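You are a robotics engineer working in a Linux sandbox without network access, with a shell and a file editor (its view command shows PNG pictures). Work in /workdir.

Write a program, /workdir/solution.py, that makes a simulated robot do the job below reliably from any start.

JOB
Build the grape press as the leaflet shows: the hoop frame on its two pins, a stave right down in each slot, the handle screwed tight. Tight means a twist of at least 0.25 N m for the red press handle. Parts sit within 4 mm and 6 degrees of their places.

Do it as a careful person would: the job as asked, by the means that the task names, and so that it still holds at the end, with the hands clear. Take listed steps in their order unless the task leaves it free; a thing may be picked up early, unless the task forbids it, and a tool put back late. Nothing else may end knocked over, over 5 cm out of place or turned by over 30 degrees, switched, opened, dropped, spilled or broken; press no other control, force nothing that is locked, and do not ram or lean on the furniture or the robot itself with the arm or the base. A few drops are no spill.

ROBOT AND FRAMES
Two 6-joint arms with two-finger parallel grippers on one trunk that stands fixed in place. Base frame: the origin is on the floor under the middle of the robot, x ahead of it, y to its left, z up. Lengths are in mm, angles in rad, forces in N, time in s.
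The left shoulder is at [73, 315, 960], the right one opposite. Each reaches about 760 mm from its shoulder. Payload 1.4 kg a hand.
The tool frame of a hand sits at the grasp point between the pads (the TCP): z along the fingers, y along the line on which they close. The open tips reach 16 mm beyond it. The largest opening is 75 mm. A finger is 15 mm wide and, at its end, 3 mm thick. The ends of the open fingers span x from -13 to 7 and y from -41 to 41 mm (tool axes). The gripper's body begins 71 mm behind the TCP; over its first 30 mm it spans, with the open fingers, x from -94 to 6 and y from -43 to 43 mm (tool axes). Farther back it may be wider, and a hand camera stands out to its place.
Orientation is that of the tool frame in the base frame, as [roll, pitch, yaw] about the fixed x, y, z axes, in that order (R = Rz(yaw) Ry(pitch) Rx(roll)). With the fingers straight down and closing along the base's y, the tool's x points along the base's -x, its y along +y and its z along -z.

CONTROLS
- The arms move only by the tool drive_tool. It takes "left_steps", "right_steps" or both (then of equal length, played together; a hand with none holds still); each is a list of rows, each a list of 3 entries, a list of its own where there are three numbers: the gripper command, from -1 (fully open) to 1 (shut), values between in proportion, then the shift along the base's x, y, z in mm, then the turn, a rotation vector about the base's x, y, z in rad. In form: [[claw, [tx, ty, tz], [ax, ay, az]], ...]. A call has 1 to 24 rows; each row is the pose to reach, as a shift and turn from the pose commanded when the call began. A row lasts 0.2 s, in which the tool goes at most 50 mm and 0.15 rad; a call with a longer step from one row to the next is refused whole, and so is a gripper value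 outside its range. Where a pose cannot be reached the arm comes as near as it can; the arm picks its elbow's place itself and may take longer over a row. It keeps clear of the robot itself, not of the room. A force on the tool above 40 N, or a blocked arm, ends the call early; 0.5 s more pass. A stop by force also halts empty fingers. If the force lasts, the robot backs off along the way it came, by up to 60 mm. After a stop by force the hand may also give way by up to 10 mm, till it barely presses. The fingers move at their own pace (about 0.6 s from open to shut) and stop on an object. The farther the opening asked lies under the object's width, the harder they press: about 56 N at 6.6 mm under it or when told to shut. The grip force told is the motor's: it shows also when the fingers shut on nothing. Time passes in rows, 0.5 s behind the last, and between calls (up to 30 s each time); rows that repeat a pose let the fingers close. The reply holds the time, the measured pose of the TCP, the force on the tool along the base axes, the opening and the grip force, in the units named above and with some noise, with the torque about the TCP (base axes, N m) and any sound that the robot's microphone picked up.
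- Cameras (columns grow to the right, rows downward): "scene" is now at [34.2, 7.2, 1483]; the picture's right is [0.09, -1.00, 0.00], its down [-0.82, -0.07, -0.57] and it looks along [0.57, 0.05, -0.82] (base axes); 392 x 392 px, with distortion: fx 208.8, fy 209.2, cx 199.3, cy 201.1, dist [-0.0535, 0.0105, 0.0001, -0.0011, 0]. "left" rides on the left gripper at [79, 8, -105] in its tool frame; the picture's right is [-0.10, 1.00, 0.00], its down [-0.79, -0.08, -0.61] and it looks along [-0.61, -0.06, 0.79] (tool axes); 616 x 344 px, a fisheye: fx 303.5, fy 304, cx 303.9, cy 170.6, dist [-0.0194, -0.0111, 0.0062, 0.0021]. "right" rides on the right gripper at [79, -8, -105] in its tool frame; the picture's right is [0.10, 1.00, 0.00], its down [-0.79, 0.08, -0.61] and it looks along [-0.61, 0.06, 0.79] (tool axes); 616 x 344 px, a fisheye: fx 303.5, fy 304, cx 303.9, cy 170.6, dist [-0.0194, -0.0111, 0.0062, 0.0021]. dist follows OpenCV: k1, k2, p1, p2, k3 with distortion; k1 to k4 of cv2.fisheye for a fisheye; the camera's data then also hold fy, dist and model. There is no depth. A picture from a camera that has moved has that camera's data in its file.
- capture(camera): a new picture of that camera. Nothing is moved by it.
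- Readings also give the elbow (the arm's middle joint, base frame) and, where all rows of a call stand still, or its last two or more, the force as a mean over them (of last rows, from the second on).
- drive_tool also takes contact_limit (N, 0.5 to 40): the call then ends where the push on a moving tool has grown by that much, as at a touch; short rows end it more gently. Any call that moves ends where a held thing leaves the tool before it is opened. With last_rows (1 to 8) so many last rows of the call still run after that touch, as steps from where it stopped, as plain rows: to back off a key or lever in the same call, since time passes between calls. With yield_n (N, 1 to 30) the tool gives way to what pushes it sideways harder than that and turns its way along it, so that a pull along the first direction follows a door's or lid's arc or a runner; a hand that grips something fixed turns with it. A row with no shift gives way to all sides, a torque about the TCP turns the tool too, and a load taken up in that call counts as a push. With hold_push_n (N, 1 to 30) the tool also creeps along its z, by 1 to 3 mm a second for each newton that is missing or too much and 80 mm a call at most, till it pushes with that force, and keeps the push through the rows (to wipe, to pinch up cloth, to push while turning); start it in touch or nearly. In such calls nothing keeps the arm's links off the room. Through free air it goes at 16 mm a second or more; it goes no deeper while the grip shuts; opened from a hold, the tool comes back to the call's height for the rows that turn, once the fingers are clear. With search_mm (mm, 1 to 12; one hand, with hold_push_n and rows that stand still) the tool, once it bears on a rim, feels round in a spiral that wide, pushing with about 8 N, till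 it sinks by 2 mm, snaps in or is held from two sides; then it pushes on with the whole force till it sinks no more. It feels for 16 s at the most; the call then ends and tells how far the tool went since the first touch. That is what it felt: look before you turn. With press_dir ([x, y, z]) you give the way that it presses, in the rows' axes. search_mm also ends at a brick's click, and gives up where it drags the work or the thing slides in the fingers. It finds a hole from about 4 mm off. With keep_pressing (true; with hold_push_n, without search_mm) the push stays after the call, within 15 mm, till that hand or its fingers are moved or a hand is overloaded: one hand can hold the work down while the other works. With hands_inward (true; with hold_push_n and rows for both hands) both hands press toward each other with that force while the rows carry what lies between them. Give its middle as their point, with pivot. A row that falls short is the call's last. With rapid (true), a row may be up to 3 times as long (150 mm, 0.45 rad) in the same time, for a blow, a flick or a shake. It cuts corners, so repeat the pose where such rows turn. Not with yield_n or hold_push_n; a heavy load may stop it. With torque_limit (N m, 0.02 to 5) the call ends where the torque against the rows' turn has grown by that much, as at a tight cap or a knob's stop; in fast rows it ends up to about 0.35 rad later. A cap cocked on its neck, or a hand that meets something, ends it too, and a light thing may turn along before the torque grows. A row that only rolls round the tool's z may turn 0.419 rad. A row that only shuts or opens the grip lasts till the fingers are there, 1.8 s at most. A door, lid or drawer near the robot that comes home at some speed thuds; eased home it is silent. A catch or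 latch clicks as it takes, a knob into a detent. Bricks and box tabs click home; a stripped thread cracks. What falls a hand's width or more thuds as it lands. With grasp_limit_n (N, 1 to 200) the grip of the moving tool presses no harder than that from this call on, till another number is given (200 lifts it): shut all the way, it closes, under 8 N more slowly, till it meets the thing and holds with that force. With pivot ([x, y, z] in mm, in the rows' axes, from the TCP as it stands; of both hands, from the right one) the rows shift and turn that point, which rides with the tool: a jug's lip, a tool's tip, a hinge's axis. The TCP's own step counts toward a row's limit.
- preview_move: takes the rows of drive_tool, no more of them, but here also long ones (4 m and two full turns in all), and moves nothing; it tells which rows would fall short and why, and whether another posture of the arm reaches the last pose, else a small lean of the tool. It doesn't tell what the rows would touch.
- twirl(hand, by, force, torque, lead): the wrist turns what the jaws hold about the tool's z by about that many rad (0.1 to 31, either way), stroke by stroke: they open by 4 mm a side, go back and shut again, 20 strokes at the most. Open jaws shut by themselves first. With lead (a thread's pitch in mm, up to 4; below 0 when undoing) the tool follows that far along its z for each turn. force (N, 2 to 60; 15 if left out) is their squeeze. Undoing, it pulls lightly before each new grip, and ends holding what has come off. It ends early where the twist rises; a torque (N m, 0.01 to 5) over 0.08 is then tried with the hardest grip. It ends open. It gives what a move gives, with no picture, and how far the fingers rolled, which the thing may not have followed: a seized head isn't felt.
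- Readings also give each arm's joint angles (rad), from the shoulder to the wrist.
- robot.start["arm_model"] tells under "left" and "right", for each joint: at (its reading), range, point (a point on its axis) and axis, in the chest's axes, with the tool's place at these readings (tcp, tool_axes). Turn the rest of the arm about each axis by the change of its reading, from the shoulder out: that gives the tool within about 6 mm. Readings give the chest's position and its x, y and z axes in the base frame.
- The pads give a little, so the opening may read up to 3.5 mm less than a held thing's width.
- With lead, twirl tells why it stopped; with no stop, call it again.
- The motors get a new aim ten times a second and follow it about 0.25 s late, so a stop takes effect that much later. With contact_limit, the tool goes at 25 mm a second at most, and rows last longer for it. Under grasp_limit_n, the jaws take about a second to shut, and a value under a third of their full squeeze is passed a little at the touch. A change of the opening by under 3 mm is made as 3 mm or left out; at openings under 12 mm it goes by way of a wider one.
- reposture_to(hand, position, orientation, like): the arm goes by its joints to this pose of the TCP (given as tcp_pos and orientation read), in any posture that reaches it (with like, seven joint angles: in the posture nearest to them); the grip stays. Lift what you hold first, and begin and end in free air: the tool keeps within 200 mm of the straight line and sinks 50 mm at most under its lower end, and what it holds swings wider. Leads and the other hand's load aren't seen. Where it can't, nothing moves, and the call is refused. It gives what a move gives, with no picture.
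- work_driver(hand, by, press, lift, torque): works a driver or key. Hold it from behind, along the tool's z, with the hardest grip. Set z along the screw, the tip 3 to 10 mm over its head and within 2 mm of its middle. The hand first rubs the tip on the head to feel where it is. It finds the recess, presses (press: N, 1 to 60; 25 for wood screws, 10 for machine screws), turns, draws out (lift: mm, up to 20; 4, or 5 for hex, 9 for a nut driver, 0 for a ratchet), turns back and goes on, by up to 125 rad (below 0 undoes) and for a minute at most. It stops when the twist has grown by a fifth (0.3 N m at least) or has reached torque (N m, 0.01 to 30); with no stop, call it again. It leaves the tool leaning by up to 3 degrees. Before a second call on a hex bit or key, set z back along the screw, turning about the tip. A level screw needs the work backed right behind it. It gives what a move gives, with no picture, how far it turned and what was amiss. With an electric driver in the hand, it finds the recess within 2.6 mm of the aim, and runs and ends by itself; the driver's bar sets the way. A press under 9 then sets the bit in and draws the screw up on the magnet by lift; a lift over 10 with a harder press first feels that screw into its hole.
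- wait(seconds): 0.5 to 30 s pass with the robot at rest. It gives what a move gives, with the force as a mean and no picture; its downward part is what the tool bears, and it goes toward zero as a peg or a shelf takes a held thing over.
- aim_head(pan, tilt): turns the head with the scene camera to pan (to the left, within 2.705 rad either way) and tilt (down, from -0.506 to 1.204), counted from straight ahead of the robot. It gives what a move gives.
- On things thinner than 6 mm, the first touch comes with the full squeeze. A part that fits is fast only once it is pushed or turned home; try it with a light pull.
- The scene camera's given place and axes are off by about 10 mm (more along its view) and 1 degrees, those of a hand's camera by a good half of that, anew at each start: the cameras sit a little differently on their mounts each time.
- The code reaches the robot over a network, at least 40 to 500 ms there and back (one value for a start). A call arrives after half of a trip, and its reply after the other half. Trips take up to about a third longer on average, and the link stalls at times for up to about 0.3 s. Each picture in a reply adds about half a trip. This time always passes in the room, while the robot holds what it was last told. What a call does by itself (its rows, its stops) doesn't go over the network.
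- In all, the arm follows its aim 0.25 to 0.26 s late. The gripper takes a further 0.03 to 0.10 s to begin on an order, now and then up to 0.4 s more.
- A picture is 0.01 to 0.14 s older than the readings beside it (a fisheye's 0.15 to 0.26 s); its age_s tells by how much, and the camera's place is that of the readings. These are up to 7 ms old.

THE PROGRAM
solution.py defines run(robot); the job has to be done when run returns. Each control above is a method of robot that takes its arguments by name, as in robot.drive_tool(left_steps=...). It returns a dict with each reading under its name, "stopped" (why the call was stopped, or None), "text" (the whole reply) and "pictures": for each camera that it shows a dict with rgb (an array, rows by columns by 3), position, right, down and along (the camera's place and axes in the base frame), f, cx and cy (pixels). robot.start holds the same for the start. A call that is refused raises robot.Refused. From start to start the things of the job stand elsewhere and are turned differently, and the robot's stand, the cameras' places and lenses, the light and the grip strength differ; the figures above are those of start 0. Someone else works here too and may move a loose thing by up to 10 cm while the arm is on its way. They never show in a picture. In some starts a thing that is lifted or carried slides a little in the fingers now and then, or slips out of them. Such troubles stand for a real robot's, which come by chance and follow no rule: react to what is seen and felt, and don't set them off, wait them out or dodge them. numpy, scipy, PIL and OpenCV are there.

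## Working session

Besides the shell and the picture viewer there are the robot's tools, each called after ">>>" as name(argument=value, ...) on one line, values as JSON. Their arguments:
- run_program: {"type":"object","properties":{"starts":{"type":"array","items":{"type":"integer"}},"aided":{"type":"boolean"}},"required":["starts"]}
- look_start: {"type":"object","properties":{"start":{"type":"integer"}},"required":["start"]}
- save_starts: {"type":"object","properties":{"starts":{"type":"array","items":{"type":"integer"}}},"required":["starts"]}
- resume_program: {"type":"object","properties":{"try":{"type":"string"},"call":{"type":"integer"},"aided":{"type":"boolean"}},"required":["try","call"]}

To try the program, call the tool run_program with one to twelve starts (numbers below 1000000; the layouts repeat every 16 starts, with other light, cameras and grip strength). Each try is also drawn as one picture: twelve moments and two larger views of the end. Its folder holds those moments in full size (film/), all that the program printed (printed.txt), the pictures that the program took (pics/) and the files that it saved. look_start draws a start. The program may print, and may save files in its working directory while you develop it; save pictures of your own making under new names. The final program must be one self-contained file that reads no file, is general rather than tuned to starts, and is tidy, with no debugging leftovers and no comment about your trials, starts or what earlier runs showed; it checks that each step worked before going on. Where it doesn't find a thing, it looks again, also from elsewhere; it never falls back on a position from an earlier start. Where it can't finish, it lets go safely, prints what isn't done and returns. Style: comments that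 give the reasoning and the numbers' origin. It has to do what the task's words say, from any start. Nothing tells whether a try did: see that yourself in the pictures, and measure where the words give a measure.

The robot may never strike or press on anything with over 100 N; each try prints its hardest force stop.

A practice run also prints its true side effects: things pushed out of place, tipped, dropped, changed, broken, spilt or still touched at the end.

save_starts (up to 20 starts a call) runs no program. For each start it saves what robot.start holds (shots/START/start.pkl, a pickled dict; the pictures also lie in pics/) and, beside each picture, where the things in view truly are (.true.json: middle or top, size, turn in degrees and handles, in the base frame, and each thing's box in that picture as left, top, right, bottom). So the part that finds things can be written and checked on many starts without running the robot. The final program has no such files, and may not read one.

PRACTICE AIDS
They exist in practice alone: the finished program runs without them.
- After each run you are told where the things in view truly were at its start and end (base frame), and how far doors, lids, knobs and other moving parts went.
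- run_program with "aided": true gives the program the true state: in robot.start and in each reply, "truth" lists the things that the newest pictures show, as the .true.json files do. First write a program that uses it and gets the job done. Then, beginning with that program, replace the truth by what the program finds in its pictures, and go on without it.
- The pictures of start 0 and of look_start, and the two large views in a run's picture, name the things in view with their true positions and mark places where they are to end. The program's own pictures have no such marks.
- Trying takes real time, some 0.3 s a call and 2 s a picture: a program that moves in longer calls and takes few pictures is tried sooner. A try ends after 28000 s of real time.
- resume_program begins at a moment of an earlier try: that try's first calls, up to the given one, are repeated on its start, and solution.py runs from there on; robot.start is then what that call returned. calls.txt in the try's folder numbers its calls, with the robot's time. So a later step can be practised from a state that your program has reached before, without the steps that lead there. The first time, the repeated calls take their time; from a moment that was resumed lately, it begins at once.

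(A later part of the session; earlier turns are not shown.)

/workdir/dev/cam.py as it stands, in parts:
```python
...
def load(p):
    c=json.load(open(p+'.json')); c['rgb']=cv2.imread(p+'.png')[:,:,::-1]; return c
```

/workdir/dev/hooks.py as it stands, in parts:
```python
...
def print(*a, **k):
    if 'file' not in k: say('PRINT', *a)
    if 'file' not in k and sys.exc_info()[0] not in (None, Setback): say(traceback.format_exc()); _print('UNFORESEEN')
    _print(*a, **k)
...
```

```bash
cd /workdir && grep -n "def " src/g_hands.py; sed -n '/def tool_over/,/def set_down/p' src/g_hands.py | head -220
```

```text
10:    def __init__(self, robot):
16:    def nearest_arm(self, point):
19:    def other(self, arm):
22:    def park(self, arm):
32:    def travel(self, arm, T, opening=None, alone=True):
44:    def viewpoints(self, arm, target, distances, tilts=(-0.25, 0.0, 0.2, 0.4, 0.55)):
58:    def inspect(self, arm, target, distances=(330.0, 280.0, 400.0)):
64:    def see(self, arm, part, hanging=0.0):
80:    def expect(self, part, place, turn=0.0):
84:    def placed(self, kind, place):
89:    def sight(self, arm, part):
102:    def take(self, part, place):
111:            def tool(lift):
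143:    def check_load(self, arm):
152:    def tool_over(grip, place, lift):
155:    def post_watcher(self, arm):
169:    def bring_over(self, grip, place, watcher, offset=(0.0, 0.0, 0.0)):
185:    def enter(self, grip, place, depth):
213:    def find_pins(self, grip, place, watcher):
225:    def put(self, grip, place):
241:    def let_go(self, grip, place):
251:    def touch(self, part, options, width, ignore=()):
267:    def lift_off(self, arm, part, gone, turn_doubt):
277:    def __init__(self, robot):
281:    def free_places(self, part, shunned=()):
294:    def free_pockets(self, arms):
298:    def spare_places(self, part, arms, shunned=()):
313:    def set_aside(self, part, place, shunned=()):
325:    def clear_around(self, part):
333:    def drag(self, part):
335:        def options():
358:    def pull(self, base, goal):
360:        def options():
391:    def fetch(self, parts, place):
413:    def stand_up(self, stave):
423:    def tip_over(self, part):
431:    def search(self):
453:    def seek_staves(self, places):
467:    def confirm(self, body):
483:    def put_back(self, arm):
491:    def set_down(self, arm):
505:    def lift_clear(self, arm):
516:    def free_hand(self, arm):
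    def tool_over(grip, place, lift):
        return shifted(spun(pose_of(place), grip.place_turn), lift * UP) @ place.tipped @ inv(grip.arm.load.local)

    def post_watcher(self, arm):
        """Has the other arm look from the side at the foot of the arm's load. Returns it, or None if it has no such view."""
        watcher, foot, options = self.other(arm), arm.load.at, []
        for T in self.viewpoints(watcher, foot, (390.0, 450.0, 520.0), (0.4, 0.55, 0.7, 0.85)):
            way = bearing(foot - apply(T, CAMERA))
            if np.sign(arm.axis[1]) * wrap(way - bearing(foot - arm.axis)) > 0.6:  # on its own side of the forearm
                # It sees best what goes across its view, and a load swings across the line on which the fingers close.
                options.append((0.15 * len(options) - abs(toward(way) @ arm.T[:3, 1]), T))
        for _, T in sorted(options, key=lambda option: option[0]):
            with contextlib.suppress(Setback):
                self.travel(watcher, T, OPEN, alone=False)
                return watcher
        return None

    def bring_over(self, grip, place, watcher, offset=(0.0, 0.0, 0.0)):
        """Holds the load truly over its place, but for the offset."""
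        arm = grip.arm
        for _ in range(3):
            self.check_load(arm)
            if watcher is not None:
                self.world.look(watcher, arm.load)
            T = shifted(self.tool_over(grip, place, place.entry), offset)
            far = np.linalg.norm(step_between(arm.T, T) * [1, 1, 1, 100, 100, 100])
            if far > 40.0:
                self.travel(arm, T, alone=False)
            else:
                arm.settle(T, arm.line(T, 12.0) if far > 8.0 else ())
            if far < 4.0:
                break

    def enter(self, grip, place, depth):
        """Carries the load over and lowers it by the depth. Where it meets a rim or glances off, it comes up and is
        aimed anew, with the other arm watching. Returns that arm, if it does."""
        arm, part, watcher = grip.arm, grip.arm.load, None
        stave = part.kind == 'stave'
        # Beyond a lean of 28 degrees, a hand's camera sees neither a tall load's foot nor what is under it.
        blind = part.kind in ('stave', 'frame') and place.parent is not None and -grip.G[2, 2] < np.cos(np.radians(28))
        over = self.tool_over(grip, place, place.entry)
        # A load goes no higher than its way needs, for from high up it would bounce off the table. A stave topples from any height.
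        if place.parent is not None and not stave:
            arm.follow(Room(self.world, arm).low_stretch(arm.solve(over), arm.width), hold=0)
        self.travel(arm, over)
        # The looks are good to about 1 mm, which is also a slot's play; later tries feel round the aim.
        for tries, (x, y) in enumerate([(0, 0), (0, 0), (0, -1.5), (0, 1.5), (-1.5, 0), (1.5, 0), (0, -3), (0, 3)]):
            if watcher is None and (tries or blind):
                watcher = self.post_watcher(arm)
            self.bring_over(grip, place, watcher, pose_of(place)[:3, :3] @ [x, y, 0.0])
            short = arm.slide(-depth * UP, 6.0, insist=1.0)
            if stave:  # turned by 3 degrees, it jams in the slot's mouth
                short = arm.wiggle(part.at)
            astray = stave and np.hypot(*short[:2]) > 3.5
            if stave and watcher is not None and part in self.world.look(watcher, part)[1]:
                astray = np.hypot(*(part.at - pose_of(place)[:3, 3])[:2]) > 6.0  # beside the hoop, it is 13 mm off
            if short[2] > -8.0 and not astray:
                return watcher
            arm.slide(depth * UP)
        raise Setback(f'the {part.kind} does not go in')

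    def find_pins(self, grip, place, watcher):
        """Gets the frame onto its pins. Held from one side, it may bind on them, and then sinks when it is wiggled or
        let go. Where it stays higher than that, it comes up, is aimed anew and turned a little."""
        arm = grip.arm
        for turn, binding in ((0.0, 9.0), (0.04, 13.0), (-0.04, 13.0), (0.0, 13.0), (0.0, 16.0)):
            if arm.wiggle(place.parent.at)[2] > -binding:
                return
            arm.slide(40.0 * UP)
            self.bring_over(grip._replace(place_turn=grip.place_turn + turn), place._replace(entry=40.0), watcher)
            arm.slide(-40.0 * UP, 6.0, insist=1.0)
        raise Setback('the frame does not go on its pins')

    def put(self, grip, place):
        """Lowers the load into its place as far as the hand has room, and lets go."""
        arm = grip.arm
        watcher = self.enter(grip, place, 26.0)
        room, release = Room(self.world, arm), place.slack
        for lift in np.arange(place.slack, -0.1, -2.0):
            poses = [self.tool_over(grip, place, lift - down) for down in (0.0, 4.0)]
            if awkwardness(arm, poses) == np.inf or min(room.gap(T, grip.hold.opening) for T in poses) < 2.5:
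                break
            release = lift
        with contextlib.suppress(Setback):  # the load is guided by now, and what becomes of it will be seen
            arm.slide((release + 26.0 - place.entry) * UP, 10.0, insist=2.0)
        if arm.load.kind == 'frame' and place.parent is not None:
            self.find_pins(grip, place, watcher)
        self.let_go(grip, place)

    def let_go(self, grip, place):
        arm, part = grip.arm, grip.arm.load
        clear = max(self.tool_over(grip, place, max(place.entry, 45.0))[2, 3], pose_of(place)[2, 3] + part.shape.box[1, 2] + 35.0)
        arm.load = None
        self.expect(part, place, grip.place_turn)
        arm.follow([arm.aim])
        arm.open_to(min(grip.hold.opening, grip.hold.width + place.play))
        arm.rise(clear - arm.pose_at(arm.aim)[2, 3])
        self.see(arm, part, hanging=place.entry - 10.0)

    def touch(self, part, options, width, ignore=()):
        """Puts the fingertips on the part in the best of the options, which a function gives by what is known
        then (see choose_touch). Returns the arm and its shift; or None if there is no way."""
        for _ in range(4):
            chosen, planned = choose_touch(self.world, options(), width, ignore), part.T
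            if chosen is None:
                return None
            arm, T, shift = chosen
            self.travel(arm, shifted(T, 45.0 * UP), width)
            if self.sight(arm, part) < 20.0:
                T = shifted(T, apply(part.T @ inv(planned), T[:3, 3]) - T[:3, 3] + 45.0 * UP)
                arm.settle(T, rounds=2)
                arm.slide(-45.0 * UP, 10.0, insist=2.0)
                return arm, shift
        raise Setback(f'the {part.kind} does not stay put')

    def lift_off(self, arm, part, gone, turn_doubt):
        """Lifts the fingertips from a part that they have drawn about that far, and looks where it has got to."""
        self.world.put(part, shifted(part.T, gone * [1, 1, 0]), None, doubt(12.0, 0.0, 0.0, turn_doubt))
        arm.rise(55.0)
        self.see(arm, part)


class Mover(Hands):
    """Finding things, and getting them within reach."""

    def __init__(self, robot):
        super().__init__(robot)
        self.top = None  # the outline within which things may be put

    def free_places(self, part, shunned=()):
        """Rows of x, y and yaw at which the part can lie on the table, clear of other things and the shunned outlines."""
        grid, rows = np.mgrid[-200.0:800.0:15.0, -900.0:900.0:15.0].reshape(2, -1).T, []
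        own = np.linalg.norm(grid - (part.at if part.parent is None else self.vacated)[:2], axis=1) < 16.0
        grid = grid[(depth_in(self.top, grid) > 20.0) & (own | (grid @ toward(self.world.ahead)[:2] < self.back))]
        for yaw in yaws(20, 180) if ALIKE[part.name] is BOTH_WAYS else (0.0,):
            outline = turned(hull(np.concatenate(part.shape.corners)), yaw)
            spots = grid[depth_in(self.top, grid[:, None] + outline).min(1) > 8.0]
            for taken in [*shunned] + [other.footprint() for other in self.world.standing() if other is not part]:
                spots = spots[depth_in(taken[:, None] - outline, spots) < -15.0]
            rows.append(np.c_[spots, np.full(len(spots), yaw)])
        return np.concatenate(rows)

    def free_pockets(self, arms):
        free = [place for place in pockets(self.world.one('rack')) if self.placed('stave', place) is None]
        return sorted(free, key=lambda place: max(arm.distance(pose_of(place)[:3, 3]) for arm in arms))

    def spare_places(self, part, arms, shunned=()):
        """Some unlike places, the handiest for the arms first, at which to leave the part for a while."""
        if part.kind == 'stave':
            return self.free_pockets(arms)
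        rows, chosen = self.free_places(part, shunned), []
        # An arm works best at about 430 mm from its axis, with the fingers heading away from that; or across, to swing a stave up.
        best = bearing((rows[:, :2] - arms[0].axis[:2]).T) + np.pi / 2 * (part.kind == 'lying stave')
        headings = rows[:, 2] - best + np.array([[hold.heading] for hold in HOLDS[part.kind]])
        off = (np.max([np.abs(arm.distance(rows) - 430.0) for arm in arms], 0)
               + 100.0 * np.abs(wrap(headings, np.pi)).min(0) * (ALIKE[part.name] is BOTH_WAYS))
        for x, y, yaw in rows[np.argsort(off)]:
            if len(chosen) < 30 and all(np.hypot(x - a, y - b) + 60.0 * abs(wrap(yaw - c, np.pi)) > 40.0 for a, b, c in chosen):
                chosen.append((x, y, yaw))
        return [Place(None, upright(x, y, TABLE_Z, yaw), 30.0, 0.0, ALIKE[part.kind]) for x, y, yaw in chosen]

    def set_aside(self, part, place, shunned=()):
        """Lays the part where it can be taken anew for the place. Returns whether there was such a spot."""
        world, goal = self.world, part.T if place is None else pose_of(place)
        takers = sorted((arm for arm in self.arms if choose_grip(world, [arm], part, None)), key=lambda arm: arm.distance(goal[:3, 3]))
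        for giver in sorted(self.arms, key=lambda arm: arm.distance(goal[:3, 3])) if takers else ():
            for between in self.spare_places(part, [giver, takers[0]], shunned):
                grip = self.take(part, between) if choose_grip(world, [giver], part, place, where=pose_of(between)) else None
                if grip is not None:
                    self.put(grip, between)
                    return True
        return False

    def clear_around(self, part):
        """Lays aside the nearest other part that may keep a hand from this one. Returns whether it did."""
        inward = unit((self.nearest_arm(part.at).axis - part.at)[:2])
        needed = hull([part.footprint() + along * inward + 50.0 * toward(a)[:2] for along in (0.0, 110.0) for a in yaws(45, 360)])
        others = [other for other in self.world.standing() if other is not part and other.kind in HOLDS
                  and depth_in(needed[:, None] - other.footprint(), np.zeros(2)) > 0.0]
        return any(self.set_aside(other, None, [needed]) for other in sorted(others, key=lambda other: np.linalg.norm(other.at - part.at)))

    def drag(self, part):
        """Draws a small part nearer with shut fingers. Returns whether there was a way."""
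        def options():
            outward = bearing(part.at - self.nearest_arm(part.at).axis)
            shifts = np.array([-far * toward(outward + swing) for far in (75.0, 50.0, 25.0) for swing in np.arange(-1.2, 1.3, 0.3)])
            costs = shifts @ toward(outward) / 60.0 + 2.0 * (np.linalg.norm(shifts, axis=1) < 30.0)  # the shortest is for tight spots
            for other, hit in in_the_way(self.world, part, shifts).items():
                costs[hit] += 1.5 if other.kind in SMALL else np.inf  # small parts are just nudged along
            return [(costs[k] + cost, T, shifts[k]) for k in np.argsort(costs)[:8] if costs[k] < np.inf
                    for cost, T in drag_poses(part, outward, shifts[k])]

        touched = self.touch(part, options, 0.0, ignore=[part]) if part.kind in SMALL else None
        if touched is None:
            return False
        arm, shift = touched
        start, began = arm.pose_at(arm.aim), arm.at
        # The tips press down with 4 N, and lead by the 2 N at which such a part then slides.
        press, pull = (wrench_of(force, start[:3, :3] @ TIPS) for force in (-4.0 * UP, 2.2 * unit(shift)))
        with contextlib.suppress(Setback):  # if the part sticks, what has been gained is kept
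            arm.follow([arm.aim] * 3, press, hold=0)
            arm.follow([arm.aim, *arm.line(shifted(start, shift), 8.0)], press + pull)
        arm.follow([arm.solve(shifted(start, (arm.at - began) * [1, 1, 0]))], hold=0)
        self.lift_off(arm, part, arm.at - began, 25.0)
        return True

    def pull(self, base, goal):
        """Pinches a wall on that side of the base, and slides the base to the goal. Returns whether there was a way."""
        def options():
            shift = (goal - base.at) * [1, 1, 0]
            # Held off its line of travel, the base would swing round.
            offs = [abs(wrap(np.arctan2(hold.y, hold.x) + base.yaw - bearing(shift))) for hold in WALLS]
            # Pads that sit askew on the wall creep off it, so they are trusted for a short way only.
            short = shift * min(1.0, 50.0 / np.linalg.norm(shift))
            return [(1.5 * off + 0.3 * tilt + 2.0 * abs(sideways), base.T @ tool_on(hold, tilt, sideways), short if sideways else shift)
                    for hold, off in zip(WALLS, offs) if off < 0.5 for tilt in TILTS[:7] for sideways in (0.0, -0.15, 0.15, -0.3, 0.3)]

        touched = self.touch(base, options, 19.0)
        if touched is None:
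            return False
```

```bash
cd /workdir && python - <<'E'
import glob,cv2,numpy as np
ims=[]
fs=sorted([f for f in glob.glob('runs/084_start311/pics/*.png') if 'scene' not in f],key=lambda f:int(f.split('/')[-1].split('_')[0]))
fs=[f for f in fs if 140<=int(f.split('/')[-1].split('_')[0])<=290]
print([f.split('/')[-1][:-4] for f in fs])
sel=fs[::max(1,len(fs)//28)][:30]
for f in sel:
    im=cv2.imread(f)[::-1,::-1]; im=(255*(im/255.)**.7).astype(np.uint8)
    im=cv2.resize(im[:,110:510],None,fx=.75,fy=.75,interpolation=cv2.INTER_AREA)
    cv2.putText(im,f.split('/')[-1][:-4],(4,16),0,.55,(0,255,255),2)
    ims.append(im)
while len(ims)%6: ims.append(ims[0]*0)
cv2.imwrite('dev/s311.png',np.vstack([np.hstack(ims[i:i+6]) for i in range(0,len(ims),6)]))
E
```

```text
['143_right', '144_left', '150_left', '151_left', '154_left', '157_left', '162_left', '167_left', '174_left', '175_left', '176_left', '177_left', '180_left', '182_left', '184_left', '185_left', '187_left', '190_left', '192_left', '196_left', '205_left', '206_left', '207_left', '209_left', '212_left', '214_left', '215_left', '217_left', '219_left', '222_left', '223_left', '224_left', '227_left', '230_left', '232_left', '239_left', '246_left', '247_right', '255_left', '256_left', '257_left', '258_left', '263_left', '265_left', '268_left', '269_left', '271_left', '274_left', '276_left', '279_left', '281_left', '286_left']
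```

View /workdir/dev/s311.png

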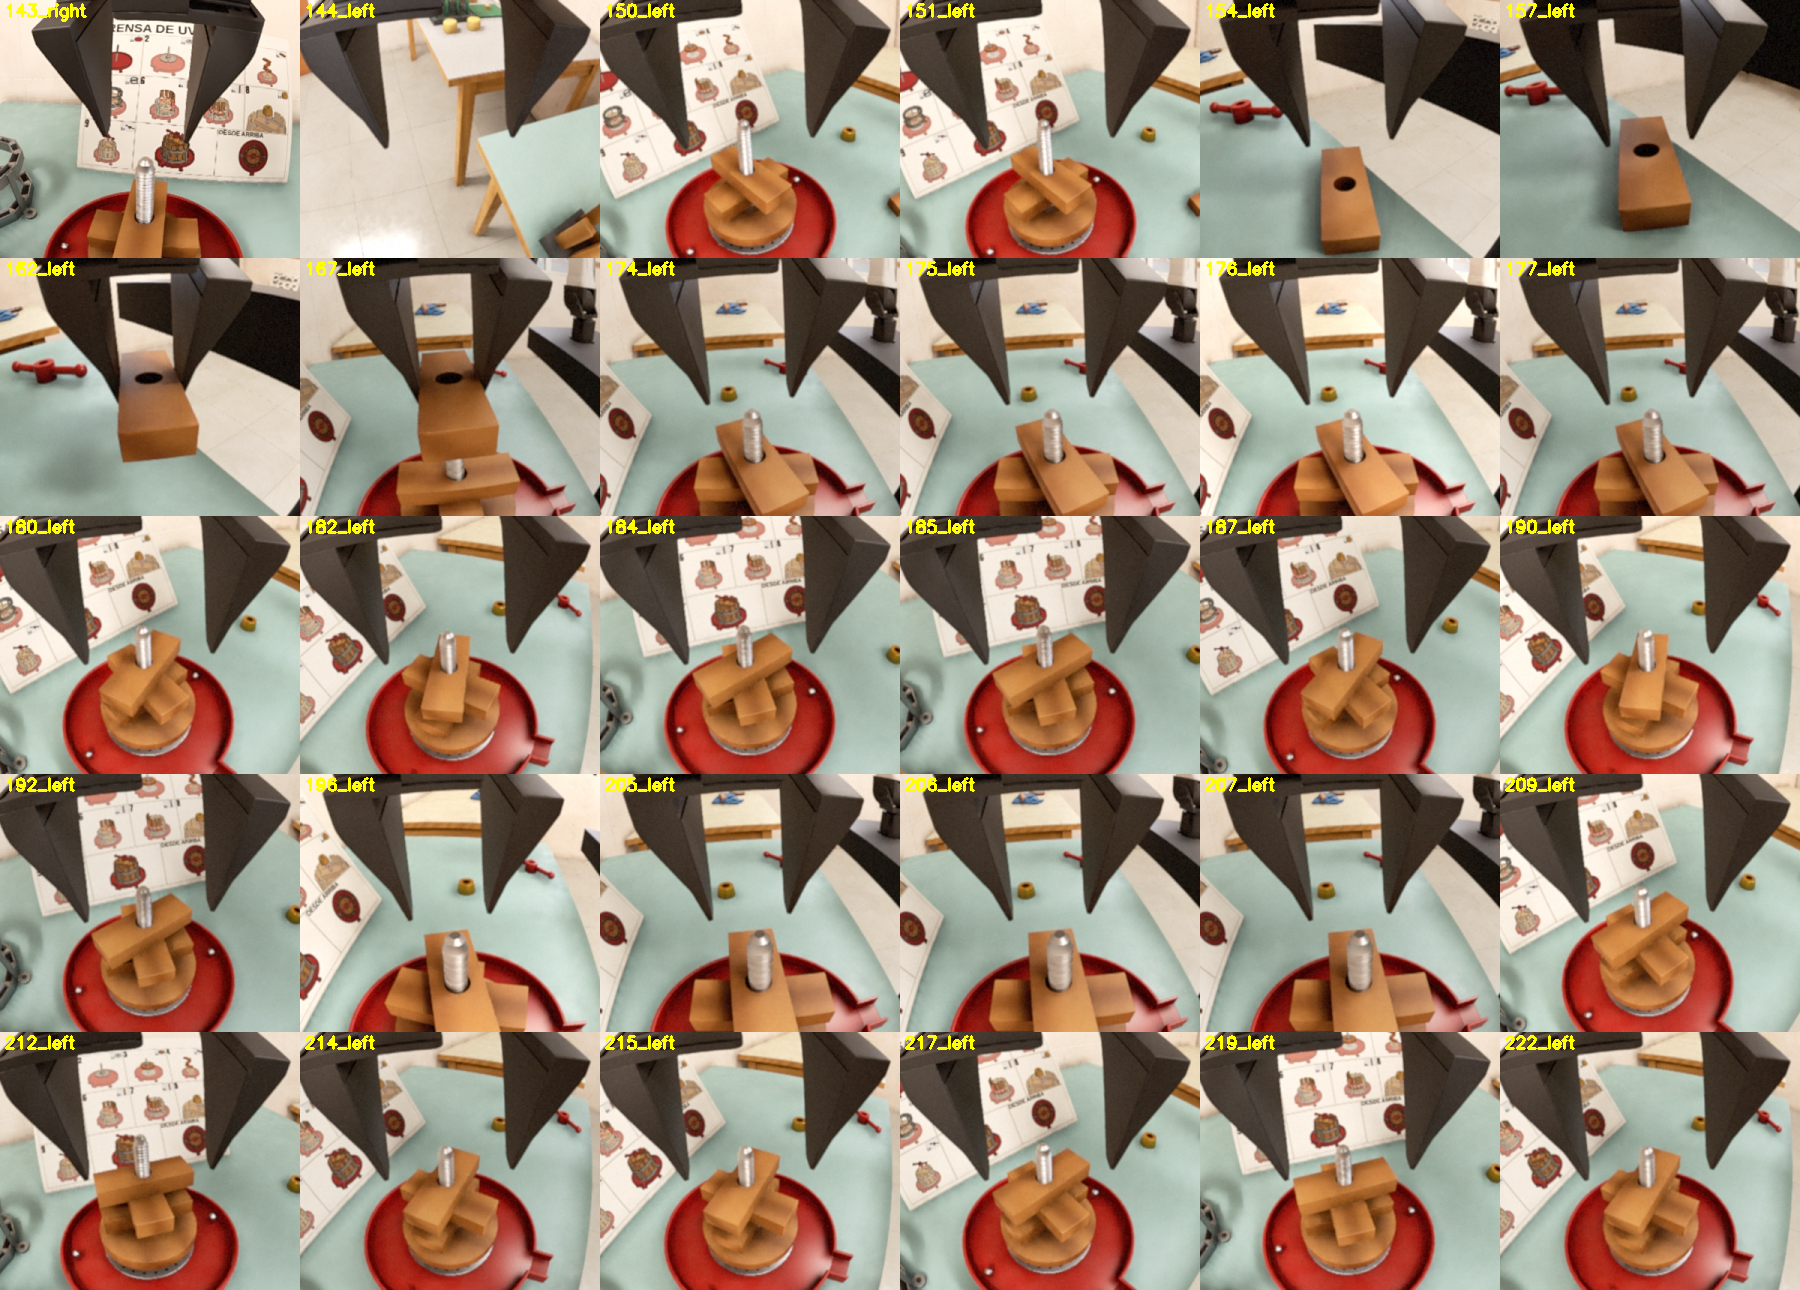

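```bash
cd /workdir && for s in 302 308 311; do echo $s: $(grep reposture runs/084_start$s/calls.txt | awk '{printf "%s@%s ", $1,$2}'); done; sed -n 22,42p src/g_hands.py
```

```text
302: 1@0.8 3@6.5
308: 1@1.0 3@7.0 33@103.3 287@675.2
311: 1@0.8 3@6.2 544@1053.6 571@1105.0
    def park(self, arm):
        """Folds the arm to its own side, out of the head camera's view of the job."""
        if arm not in self.parked:
            arm.resync()
            side = np.sign(arm.axis[1])
            azimuth = side * max(1.25, 1.3 + side * self.world.ahead)
            goal = joints_for(arm.side, pose(tool_axes(azimuth, 0.0), arm.axis + 230.0 * toward(azimuth) + 1020.0 * UP))
            arm.follow(Room(self.world, arm).route(goal, arm.width, pace=45.0))
            self.parked.add(arm)

    def travel(self, arm, T, opening=None, alone=True):
        if alone:
            self.park(self.other(arm))
        self.parked.discard(arm)
        arm.resync()
        if opening is not None and opening < arm.width - 5.0:
            arm.open_to(opening)  # not on the way, where the spindle or a stave may be passing between the fingers
        path = Room(self.world, arm).route(arm.solve(T), max(arm.width, opening or 0.0))
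        if opening is not None:
            arm.aim_grip(opening)
        arm.settle(T, path, rounds=1)
```

```bash
cd /workdir && awk '$1>=520 && $1<=590' runs/084_start311/calls.txt | awk '{printf "%s:%s:%s ", $1,$2,substr($4,1,3)}'; echo; python - <<'E'
import glob,cv2,numpy as np
calls=[l.split() for l in open('runs/084_start311/calls.txt')]
caps=[(int(c[0]),float(c[1])) for c in calls if c[3].startswith('capture')]
fs=sorted(glob.glob('runs/084_start311/pics/*.png'),key=lambda f:int(f.split('/')[-1].split('_')[0]))
print(len(caps),len(fs))
fs=fs[-len(caps):]
sel=[(c,f) for c,f in zip(caps,fs) if 515<=c[0]<=592]
ims=[]
for c,f in sel:
    im=cv2.imread(f)
    if 'scene' in f: im=cv2.resize(im,(400,344))
    else: im=im[::-1,::-1][:,110:510]
    im=(255*(im/255.)**.7).astype(np.uint8)
    im=cv2.resize(im,None,fx=.75,fy=.75,interpolation=cv2.INTER_AREA)
    cv2.putText(im,f"c{c[0]} {f.split('/')[-1][:-4]}",(4,16),0,.55,(0,255,255),2)
    ims.append(im)
while len(ims)%6: ims.append(ims[0]*0)
cv2.imwrite('dev/s311.png',np.vstack([np.hstack(ims[i:i+6]) for i in range(0,len(ims),6)]))
E
```

```text
520:1010.0:dri 521:1010.1:cap 522:1016.3:dri 523:1016.4:cap 524:1019.5:dri 525:1019.5:cap 526:1022.1:dri 527:1024.0:dri 528:1025.4:dri 529:1026.6:dri 530:1028.4:dri 531:1028.5:cap 532:1033.8:dri 533:1038.0:dri 534:1038.8:dri 535:1038.9:cap 536:1041.4:dri 537:1043.2:dri 538:1045.5:dri 539:1046.5:dri 540:1047.5:dri 541:1048.7:dri 542:1051.1:dri 543:1051.2:cap 544:1053.6:rep 545:1056.2:dri 546:1056.3:cap 547:1058.0:cap 548:1059.0:cap 549:1063.7:dri 550:1067.0:dri 551:1068.2:dri 552:1073.6:dri 553:1073.7:cap 554:1076.5:dri 555:1076.6:cap 556:1078.7:dri 557:1080.5:dri 558:1082.3:dri 559:1083.7:dri 560:1085.6:dri 561:1087.4:dri 562:1087.5:cap 563:1090.0:dri 564:1095.3:dri 565:1095.4:cap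 566:1098.0:dri 567:1098.1:cap 568:1100.5:dri 569:1102.3:dri 570:1104.2:dri 571:1105.0:rep 572:1106.8:dri 573:1108.6:dri 574:1110.4:dri 575:1111.4:dri 576:1112.9:dri 577:1113.9:dri 578:1115.1:dri 579:1116.9:dri 580:1117.0:cap 581:1119.5:dri 582:1123.1:dri 583:1126.6:dri 584:1126.7:cap 585:1129.1:dri 586:1129.2:cap 587:1131.2:dri 588:1133.0:dri 589:1134.3:dri 590:1136.1:dri 
173 176
```

View /workdir/dev/s311.png

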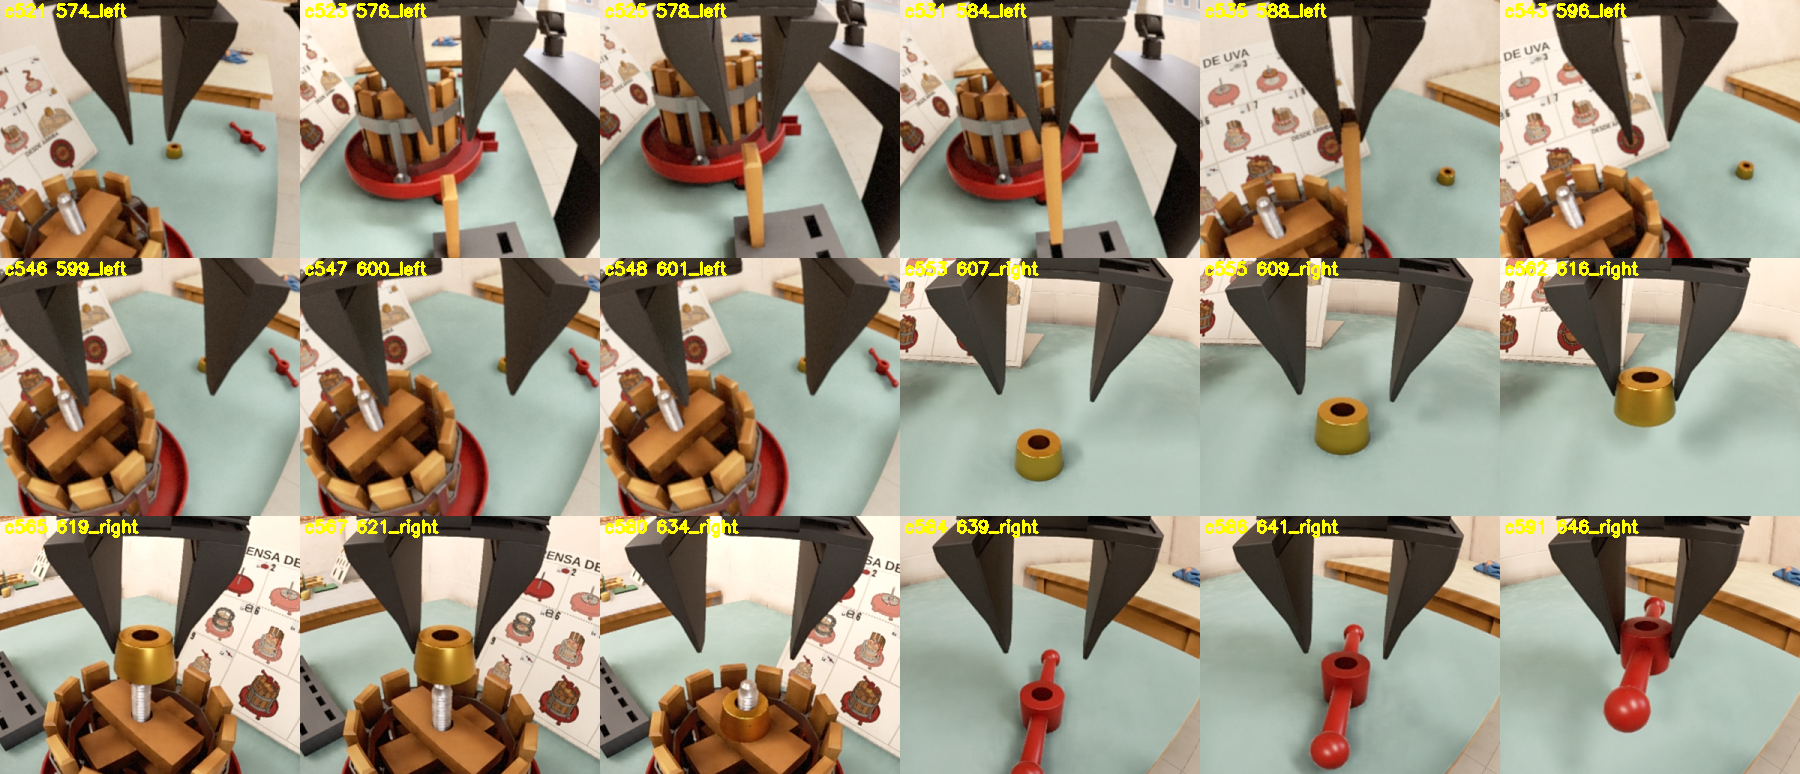

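```bash
cd /workdir && cat > solution.py <<'E'
def run(robot):
    print(robot.start['stopped'])
    print(robot.start['text'][:1500])
E
python - <<'E'
import json
for n in (588,596):
    print(json.load(open(f'/workdir/runs/084_start311/pics/{n}_left.json')))
E
```

```text
{'position': [292.2, 66.5, 1047.1], 'right': [0.5623, 0.826, 0.0401], 'down': [0.3857, -0.3048, 0.8708], 'along': [0.7314, -0.4742, -0.49], 'f': 303.5, 'cx': 303.9, 'cy': 170.6, 'fy': 304.0, 'dist': [-0.0194, -0.0111, 0.0062, 0.0021], 'model': 'fisheye', 'age_s': 0.21}
{'position': [289.1, 67.5, 1045.9], 'right': [0.5612, 0.8271, 0.0327], 'down': [0.4063, -0.3097, 0.8596], 'along': [0.7212, -0.469, -0.5099], 'f': 303.5, 'cx': 303.9, 'cy': 170.6, 'fy': 304.0, 'dist': [-0.0194, -0.0111, 0.0062, 0.0021], 'model': 'fisheye', 'age_s': 0.202}
```

>>> resume_program(try="084_start311", call=538)

```text
start 311: the program ran to its end; ended at 1046 s after 0 calls; force stops 0; side effects: press stave11 is still touched; picture: runs/085_start311/film.png
truly, at the start (base frame, mm): grape press base middle [408.0, 57.0, 830.0], turned -88.0 degrees; steel strainer middle [536.0, -158.0, 751.0], turned 174.0 degrees; round pressing board middle [484.0, -389.0, 755.0], turned 129.0 degrees; pressing block middle [418.0, -136.0, 749.0], turned -83.0 degrees; pressing block middle [342.0, -186.0, 749.0], turned -107.0 degrees; pressing block middle [258.0, -170.0, 749.0], turned 64.0 degrees; brass thrust collar middle [456.0, -264.0, 751.0], turned -69.0 degrees; slotted hoop frame middle [490.0, 339.0, 782.0], turned -97.0 degrees; oak stave middle [263.0, 443.0, 802.0], turned -81.0 degrees; oak stave middle [269.0, 402.0, 802.0], turned -81.0 degrees; oak stave middle [276.0, 360.0,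 802.0], turned -81.0 degrees; oak stave middle [282.0, 319.0, 802.0], turned -81.0 degrees; oak stave middle [288.0, 277.0, 802.0], turned -81.0 degrees; oak stave middle [295.0, 236.0, 802.0], turned -81.0 degrees; oak stave middle [315.0, 451.0, 802.0], turned -81.0 degrees; oak stave middle [321.0, 410.0, 802.0], turned -81.0 degrees
truly, at the end (base frame, mm): grape press base middle [408.0, 57.0, 830.0], turned -88.0 degrees; steel strainer middle [418.0, 57.0, 785.0], turned -157.0 degrees; round pressing board middle [418.0, 57.0, 811.0], turned -174.0 degrees; pressing block middle [419.0, 58.0, 835.0], turned -88.0 degrees; pressing block middle [417.0, 59.0, 853.0], turned 178.0 degrees; pressing block middle [419.0, 57.0, 871.0], turned 94.0 degrees; brass thrust collar middle [456.0, -264.0, 751.0], turned -69.0 degrees; slotted hoop frame middle [419.0, 58.0, 816.0], turned -88.0 degrees; oak stave middle [421.0, -10.0, 832.0], turned -178.0 degrees; oak stave middle [479.0, 26.0, 832.0], turned -118.0 degrees; oak stave middle [476.0, 94.0, 832.0], turned -58.0 degrees; oak stave middle [416.0, 126.0, 832.0], turned -178.0 degrees; oak stave middle [359.0, 90.0, 832.0], turned -118.0 degrees; oak stave middle [361.0, 22.0, 832.0], turned -58.0 degrees; oak stave middle [455.0, 0.0, 832.0], turned -148.0 degrees; oak stave middle [487.0, 60.0, 832.0], turned -88.0 degrees
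None
clock: 1045.5
left_tcp_pos: [384.2, 5.5, 902.2]
left_orientation: [3.14, 0.386, 2.637]
left_force: [-3.6, 1.6, 9.3]
left_wrist_torque: [-0.12, -0.2, 0.07]
left_grip_width: 9.0
left_grip_force: 59.3
left_joint angles: [0.75, 0.485, 0.0, 1.532, 0.749, 1.663, 0.229]
left_elbow: [165.0, 202.0, 1194.0]
right_tcp_pos: [132.8, -518.1, 1020.5]
right_orientation: [-3.14, 0.0, 1.892]
right_force: [0.9, 0.1, -0.1]
right_wrist_torque: [0.0, 0.0, 0.03]
right_grip_width: 75.1
right_grip_force: 0.2
right_joint angles: [-1.248, 0.016, 0.0, 1.648, 1.477, 1.573, 0.003]
right_elbow: [67.8, -323.0, 1224.1]
left joints allow a turn about the tool's z of: [2.269, -1.745]
chest position: [-0.1, 0.3, 960.0]
chest axes: [[1.0, 0.0, 0.0002], [0.0, 1.0, -0.0001], [-0.0002, 0.0001, 1.0]]
head pan, tilt: [0.052, 1.07]
```

>>> resume_program(try="084_start311", call=539)

```text
start 311: the program ran to its end; ended at 1047 s after 0 calls; force stops 1, the hardest at 40 N; side effects: press stave11 is still touched; picture: runs/086_start311/film.png
truly, at the start (base frame, mm): grape press base middle [408.0, 57.0, 830.0], turned -88.0 degrees; steel strainer middle [536.0, -158.0, 751.0], turned 174.0 degrees; round pressing board middle [484.0, -389.0, 755.0], turned 129.0 degrees; pressing block middle [418.0, -136.0, 749.0], turned -83.0 degrees; pressing block middle [342.0, -186.0, 749.0], turned -107.0 degrees; pressing block middle [258.0, -170.0, 749.0], turned 64.0 degrees; brass thrust collar middle [456.0, -264.0, 751.0], turned -69.0 degrees; slotted hoop frame middle [490.0, 339.0, 782.0], turned -97.0 degrees; oak stave middle [263.0, 443.0, 802.0], turned -81.0 degrees; oak stave middle [269.0, 402.0, 802.0], turned -81.0 degrees; oak stave middle [276.0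, 360.0, 802.0], turned -81.0 degrees; oak stave middle [282.0, 319.0, 802.0], turned -81.0 degrees; oak stave middle [288.0, 277.0, 802.0], turned -81.0 degrees; oak stave middle [295.0, 236.0, 802.0], turned -81.0 degrees; oak stave middle [315.0, 451.0, 802.0], turned -81.0 degrees; oak stave middle [321.0, 410.0, 802.0], turned -81.0 degrees
truly, at the end (base frame, mm): grape press base middle [408.0, 57.0, 830.0], turned -88.0 degrees; round pressing board middle [418.0, 57.0, 811.0], turned -174.0 degrees; pressing block middle [419.0, 58.0, 835.0], turned -88.0 degrees; pressing block middle [417.0, 59.0, 853.0], turned 178.0 degrees; pressing block middle [419.0, 57.0, 871.0], turned 94.0 degrees; brass thrust collar middle [456.0, -264.0, 751.0], turned -69.0 degrees; slotted hoop frame middle [419.0, 58.0, 816.0], turned -88.0 degrees; oak stave middle [421.0, -10.0, 832.0], turned -178.0 degrees; oak stave middle [479.0, 26.0, 832.0], turned -118.0 degrees; oak stave middle [476.0, 94.0, 832.0], turned -58.0 degrees; oak stave middle [416.0, 126.0, 832.0], turned -178.0 degrees; oak stave middle [359.0, 90.0, 832.0], turned -118.0 degrees; oak stave middle [361.0, 22.0, 832.0], turned -58.0 degrees; oak stave middle [455.0, 0.0, 832.0], turned -148.0 degrees; oak stave middle [487.0, 60.0, 832.0], turned -88.0 degrees; oak stave middle [451.0, 118.0, 832.0], turned 152.0 degrees
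stopped in row 1 (left hand): the force on the tool passed its limit at 40 N (the readings are from after the stop); the commanded pose is now the measured one
clock: 1046.5
left_tcp_pos: [383.4, 5.6, 890.0]
left_orientation: [3.141, 0.384, 2.637]
left_force: [-1.9, 1.3, 0.3]
left_wrist_torque: [-0.08, -0.09, 0.01]
left_grip_width: 9.0
left_grip_force: 59.3
left_joint angles: [0.75, 0.496, 0.0, 1.567, 0.707, 1.662, 0.229]
left_elbow: [166.0, 201.0, 1192.0]
right_tcp_pos: [133.4, -518.3, 1020.3]
right_orientation: [-3.14, 0.002, 1.894]
right_force: [0.5, 0.9, -0.6]
right_wrist_torque: [0.0, 0.01, 0.02]
right_grip_width: 75.1
right_grip_force: 0.2
right_joint angles: [-1.246, 0.016, 0.0, 1.648, 1.477, 1.573, 0.002]
right_elbow: [67.8, -323.0, 1224.1]
left joints allow a turn about the tool's z of: [2.269, -1.745]
chest position: [0.1, 0.2, 960.0]
chest axes: [[1.0, 0.0, 0.0], [0.0, 1.0, 0.0], [0.0, 0.0, 1.0]]
head pan, tilt: [0.052, 1.07]
stops so far: 1, the hardest at 40 N
stopped in row 1 (left hand): the force on the tool passed its limit at 40 N (the readings are from after the stop); the commanded pose is now the measured one
```

```bash
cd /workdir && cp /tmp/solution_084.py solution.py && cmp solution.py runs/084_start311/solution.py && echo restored
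```

```text
restored
```

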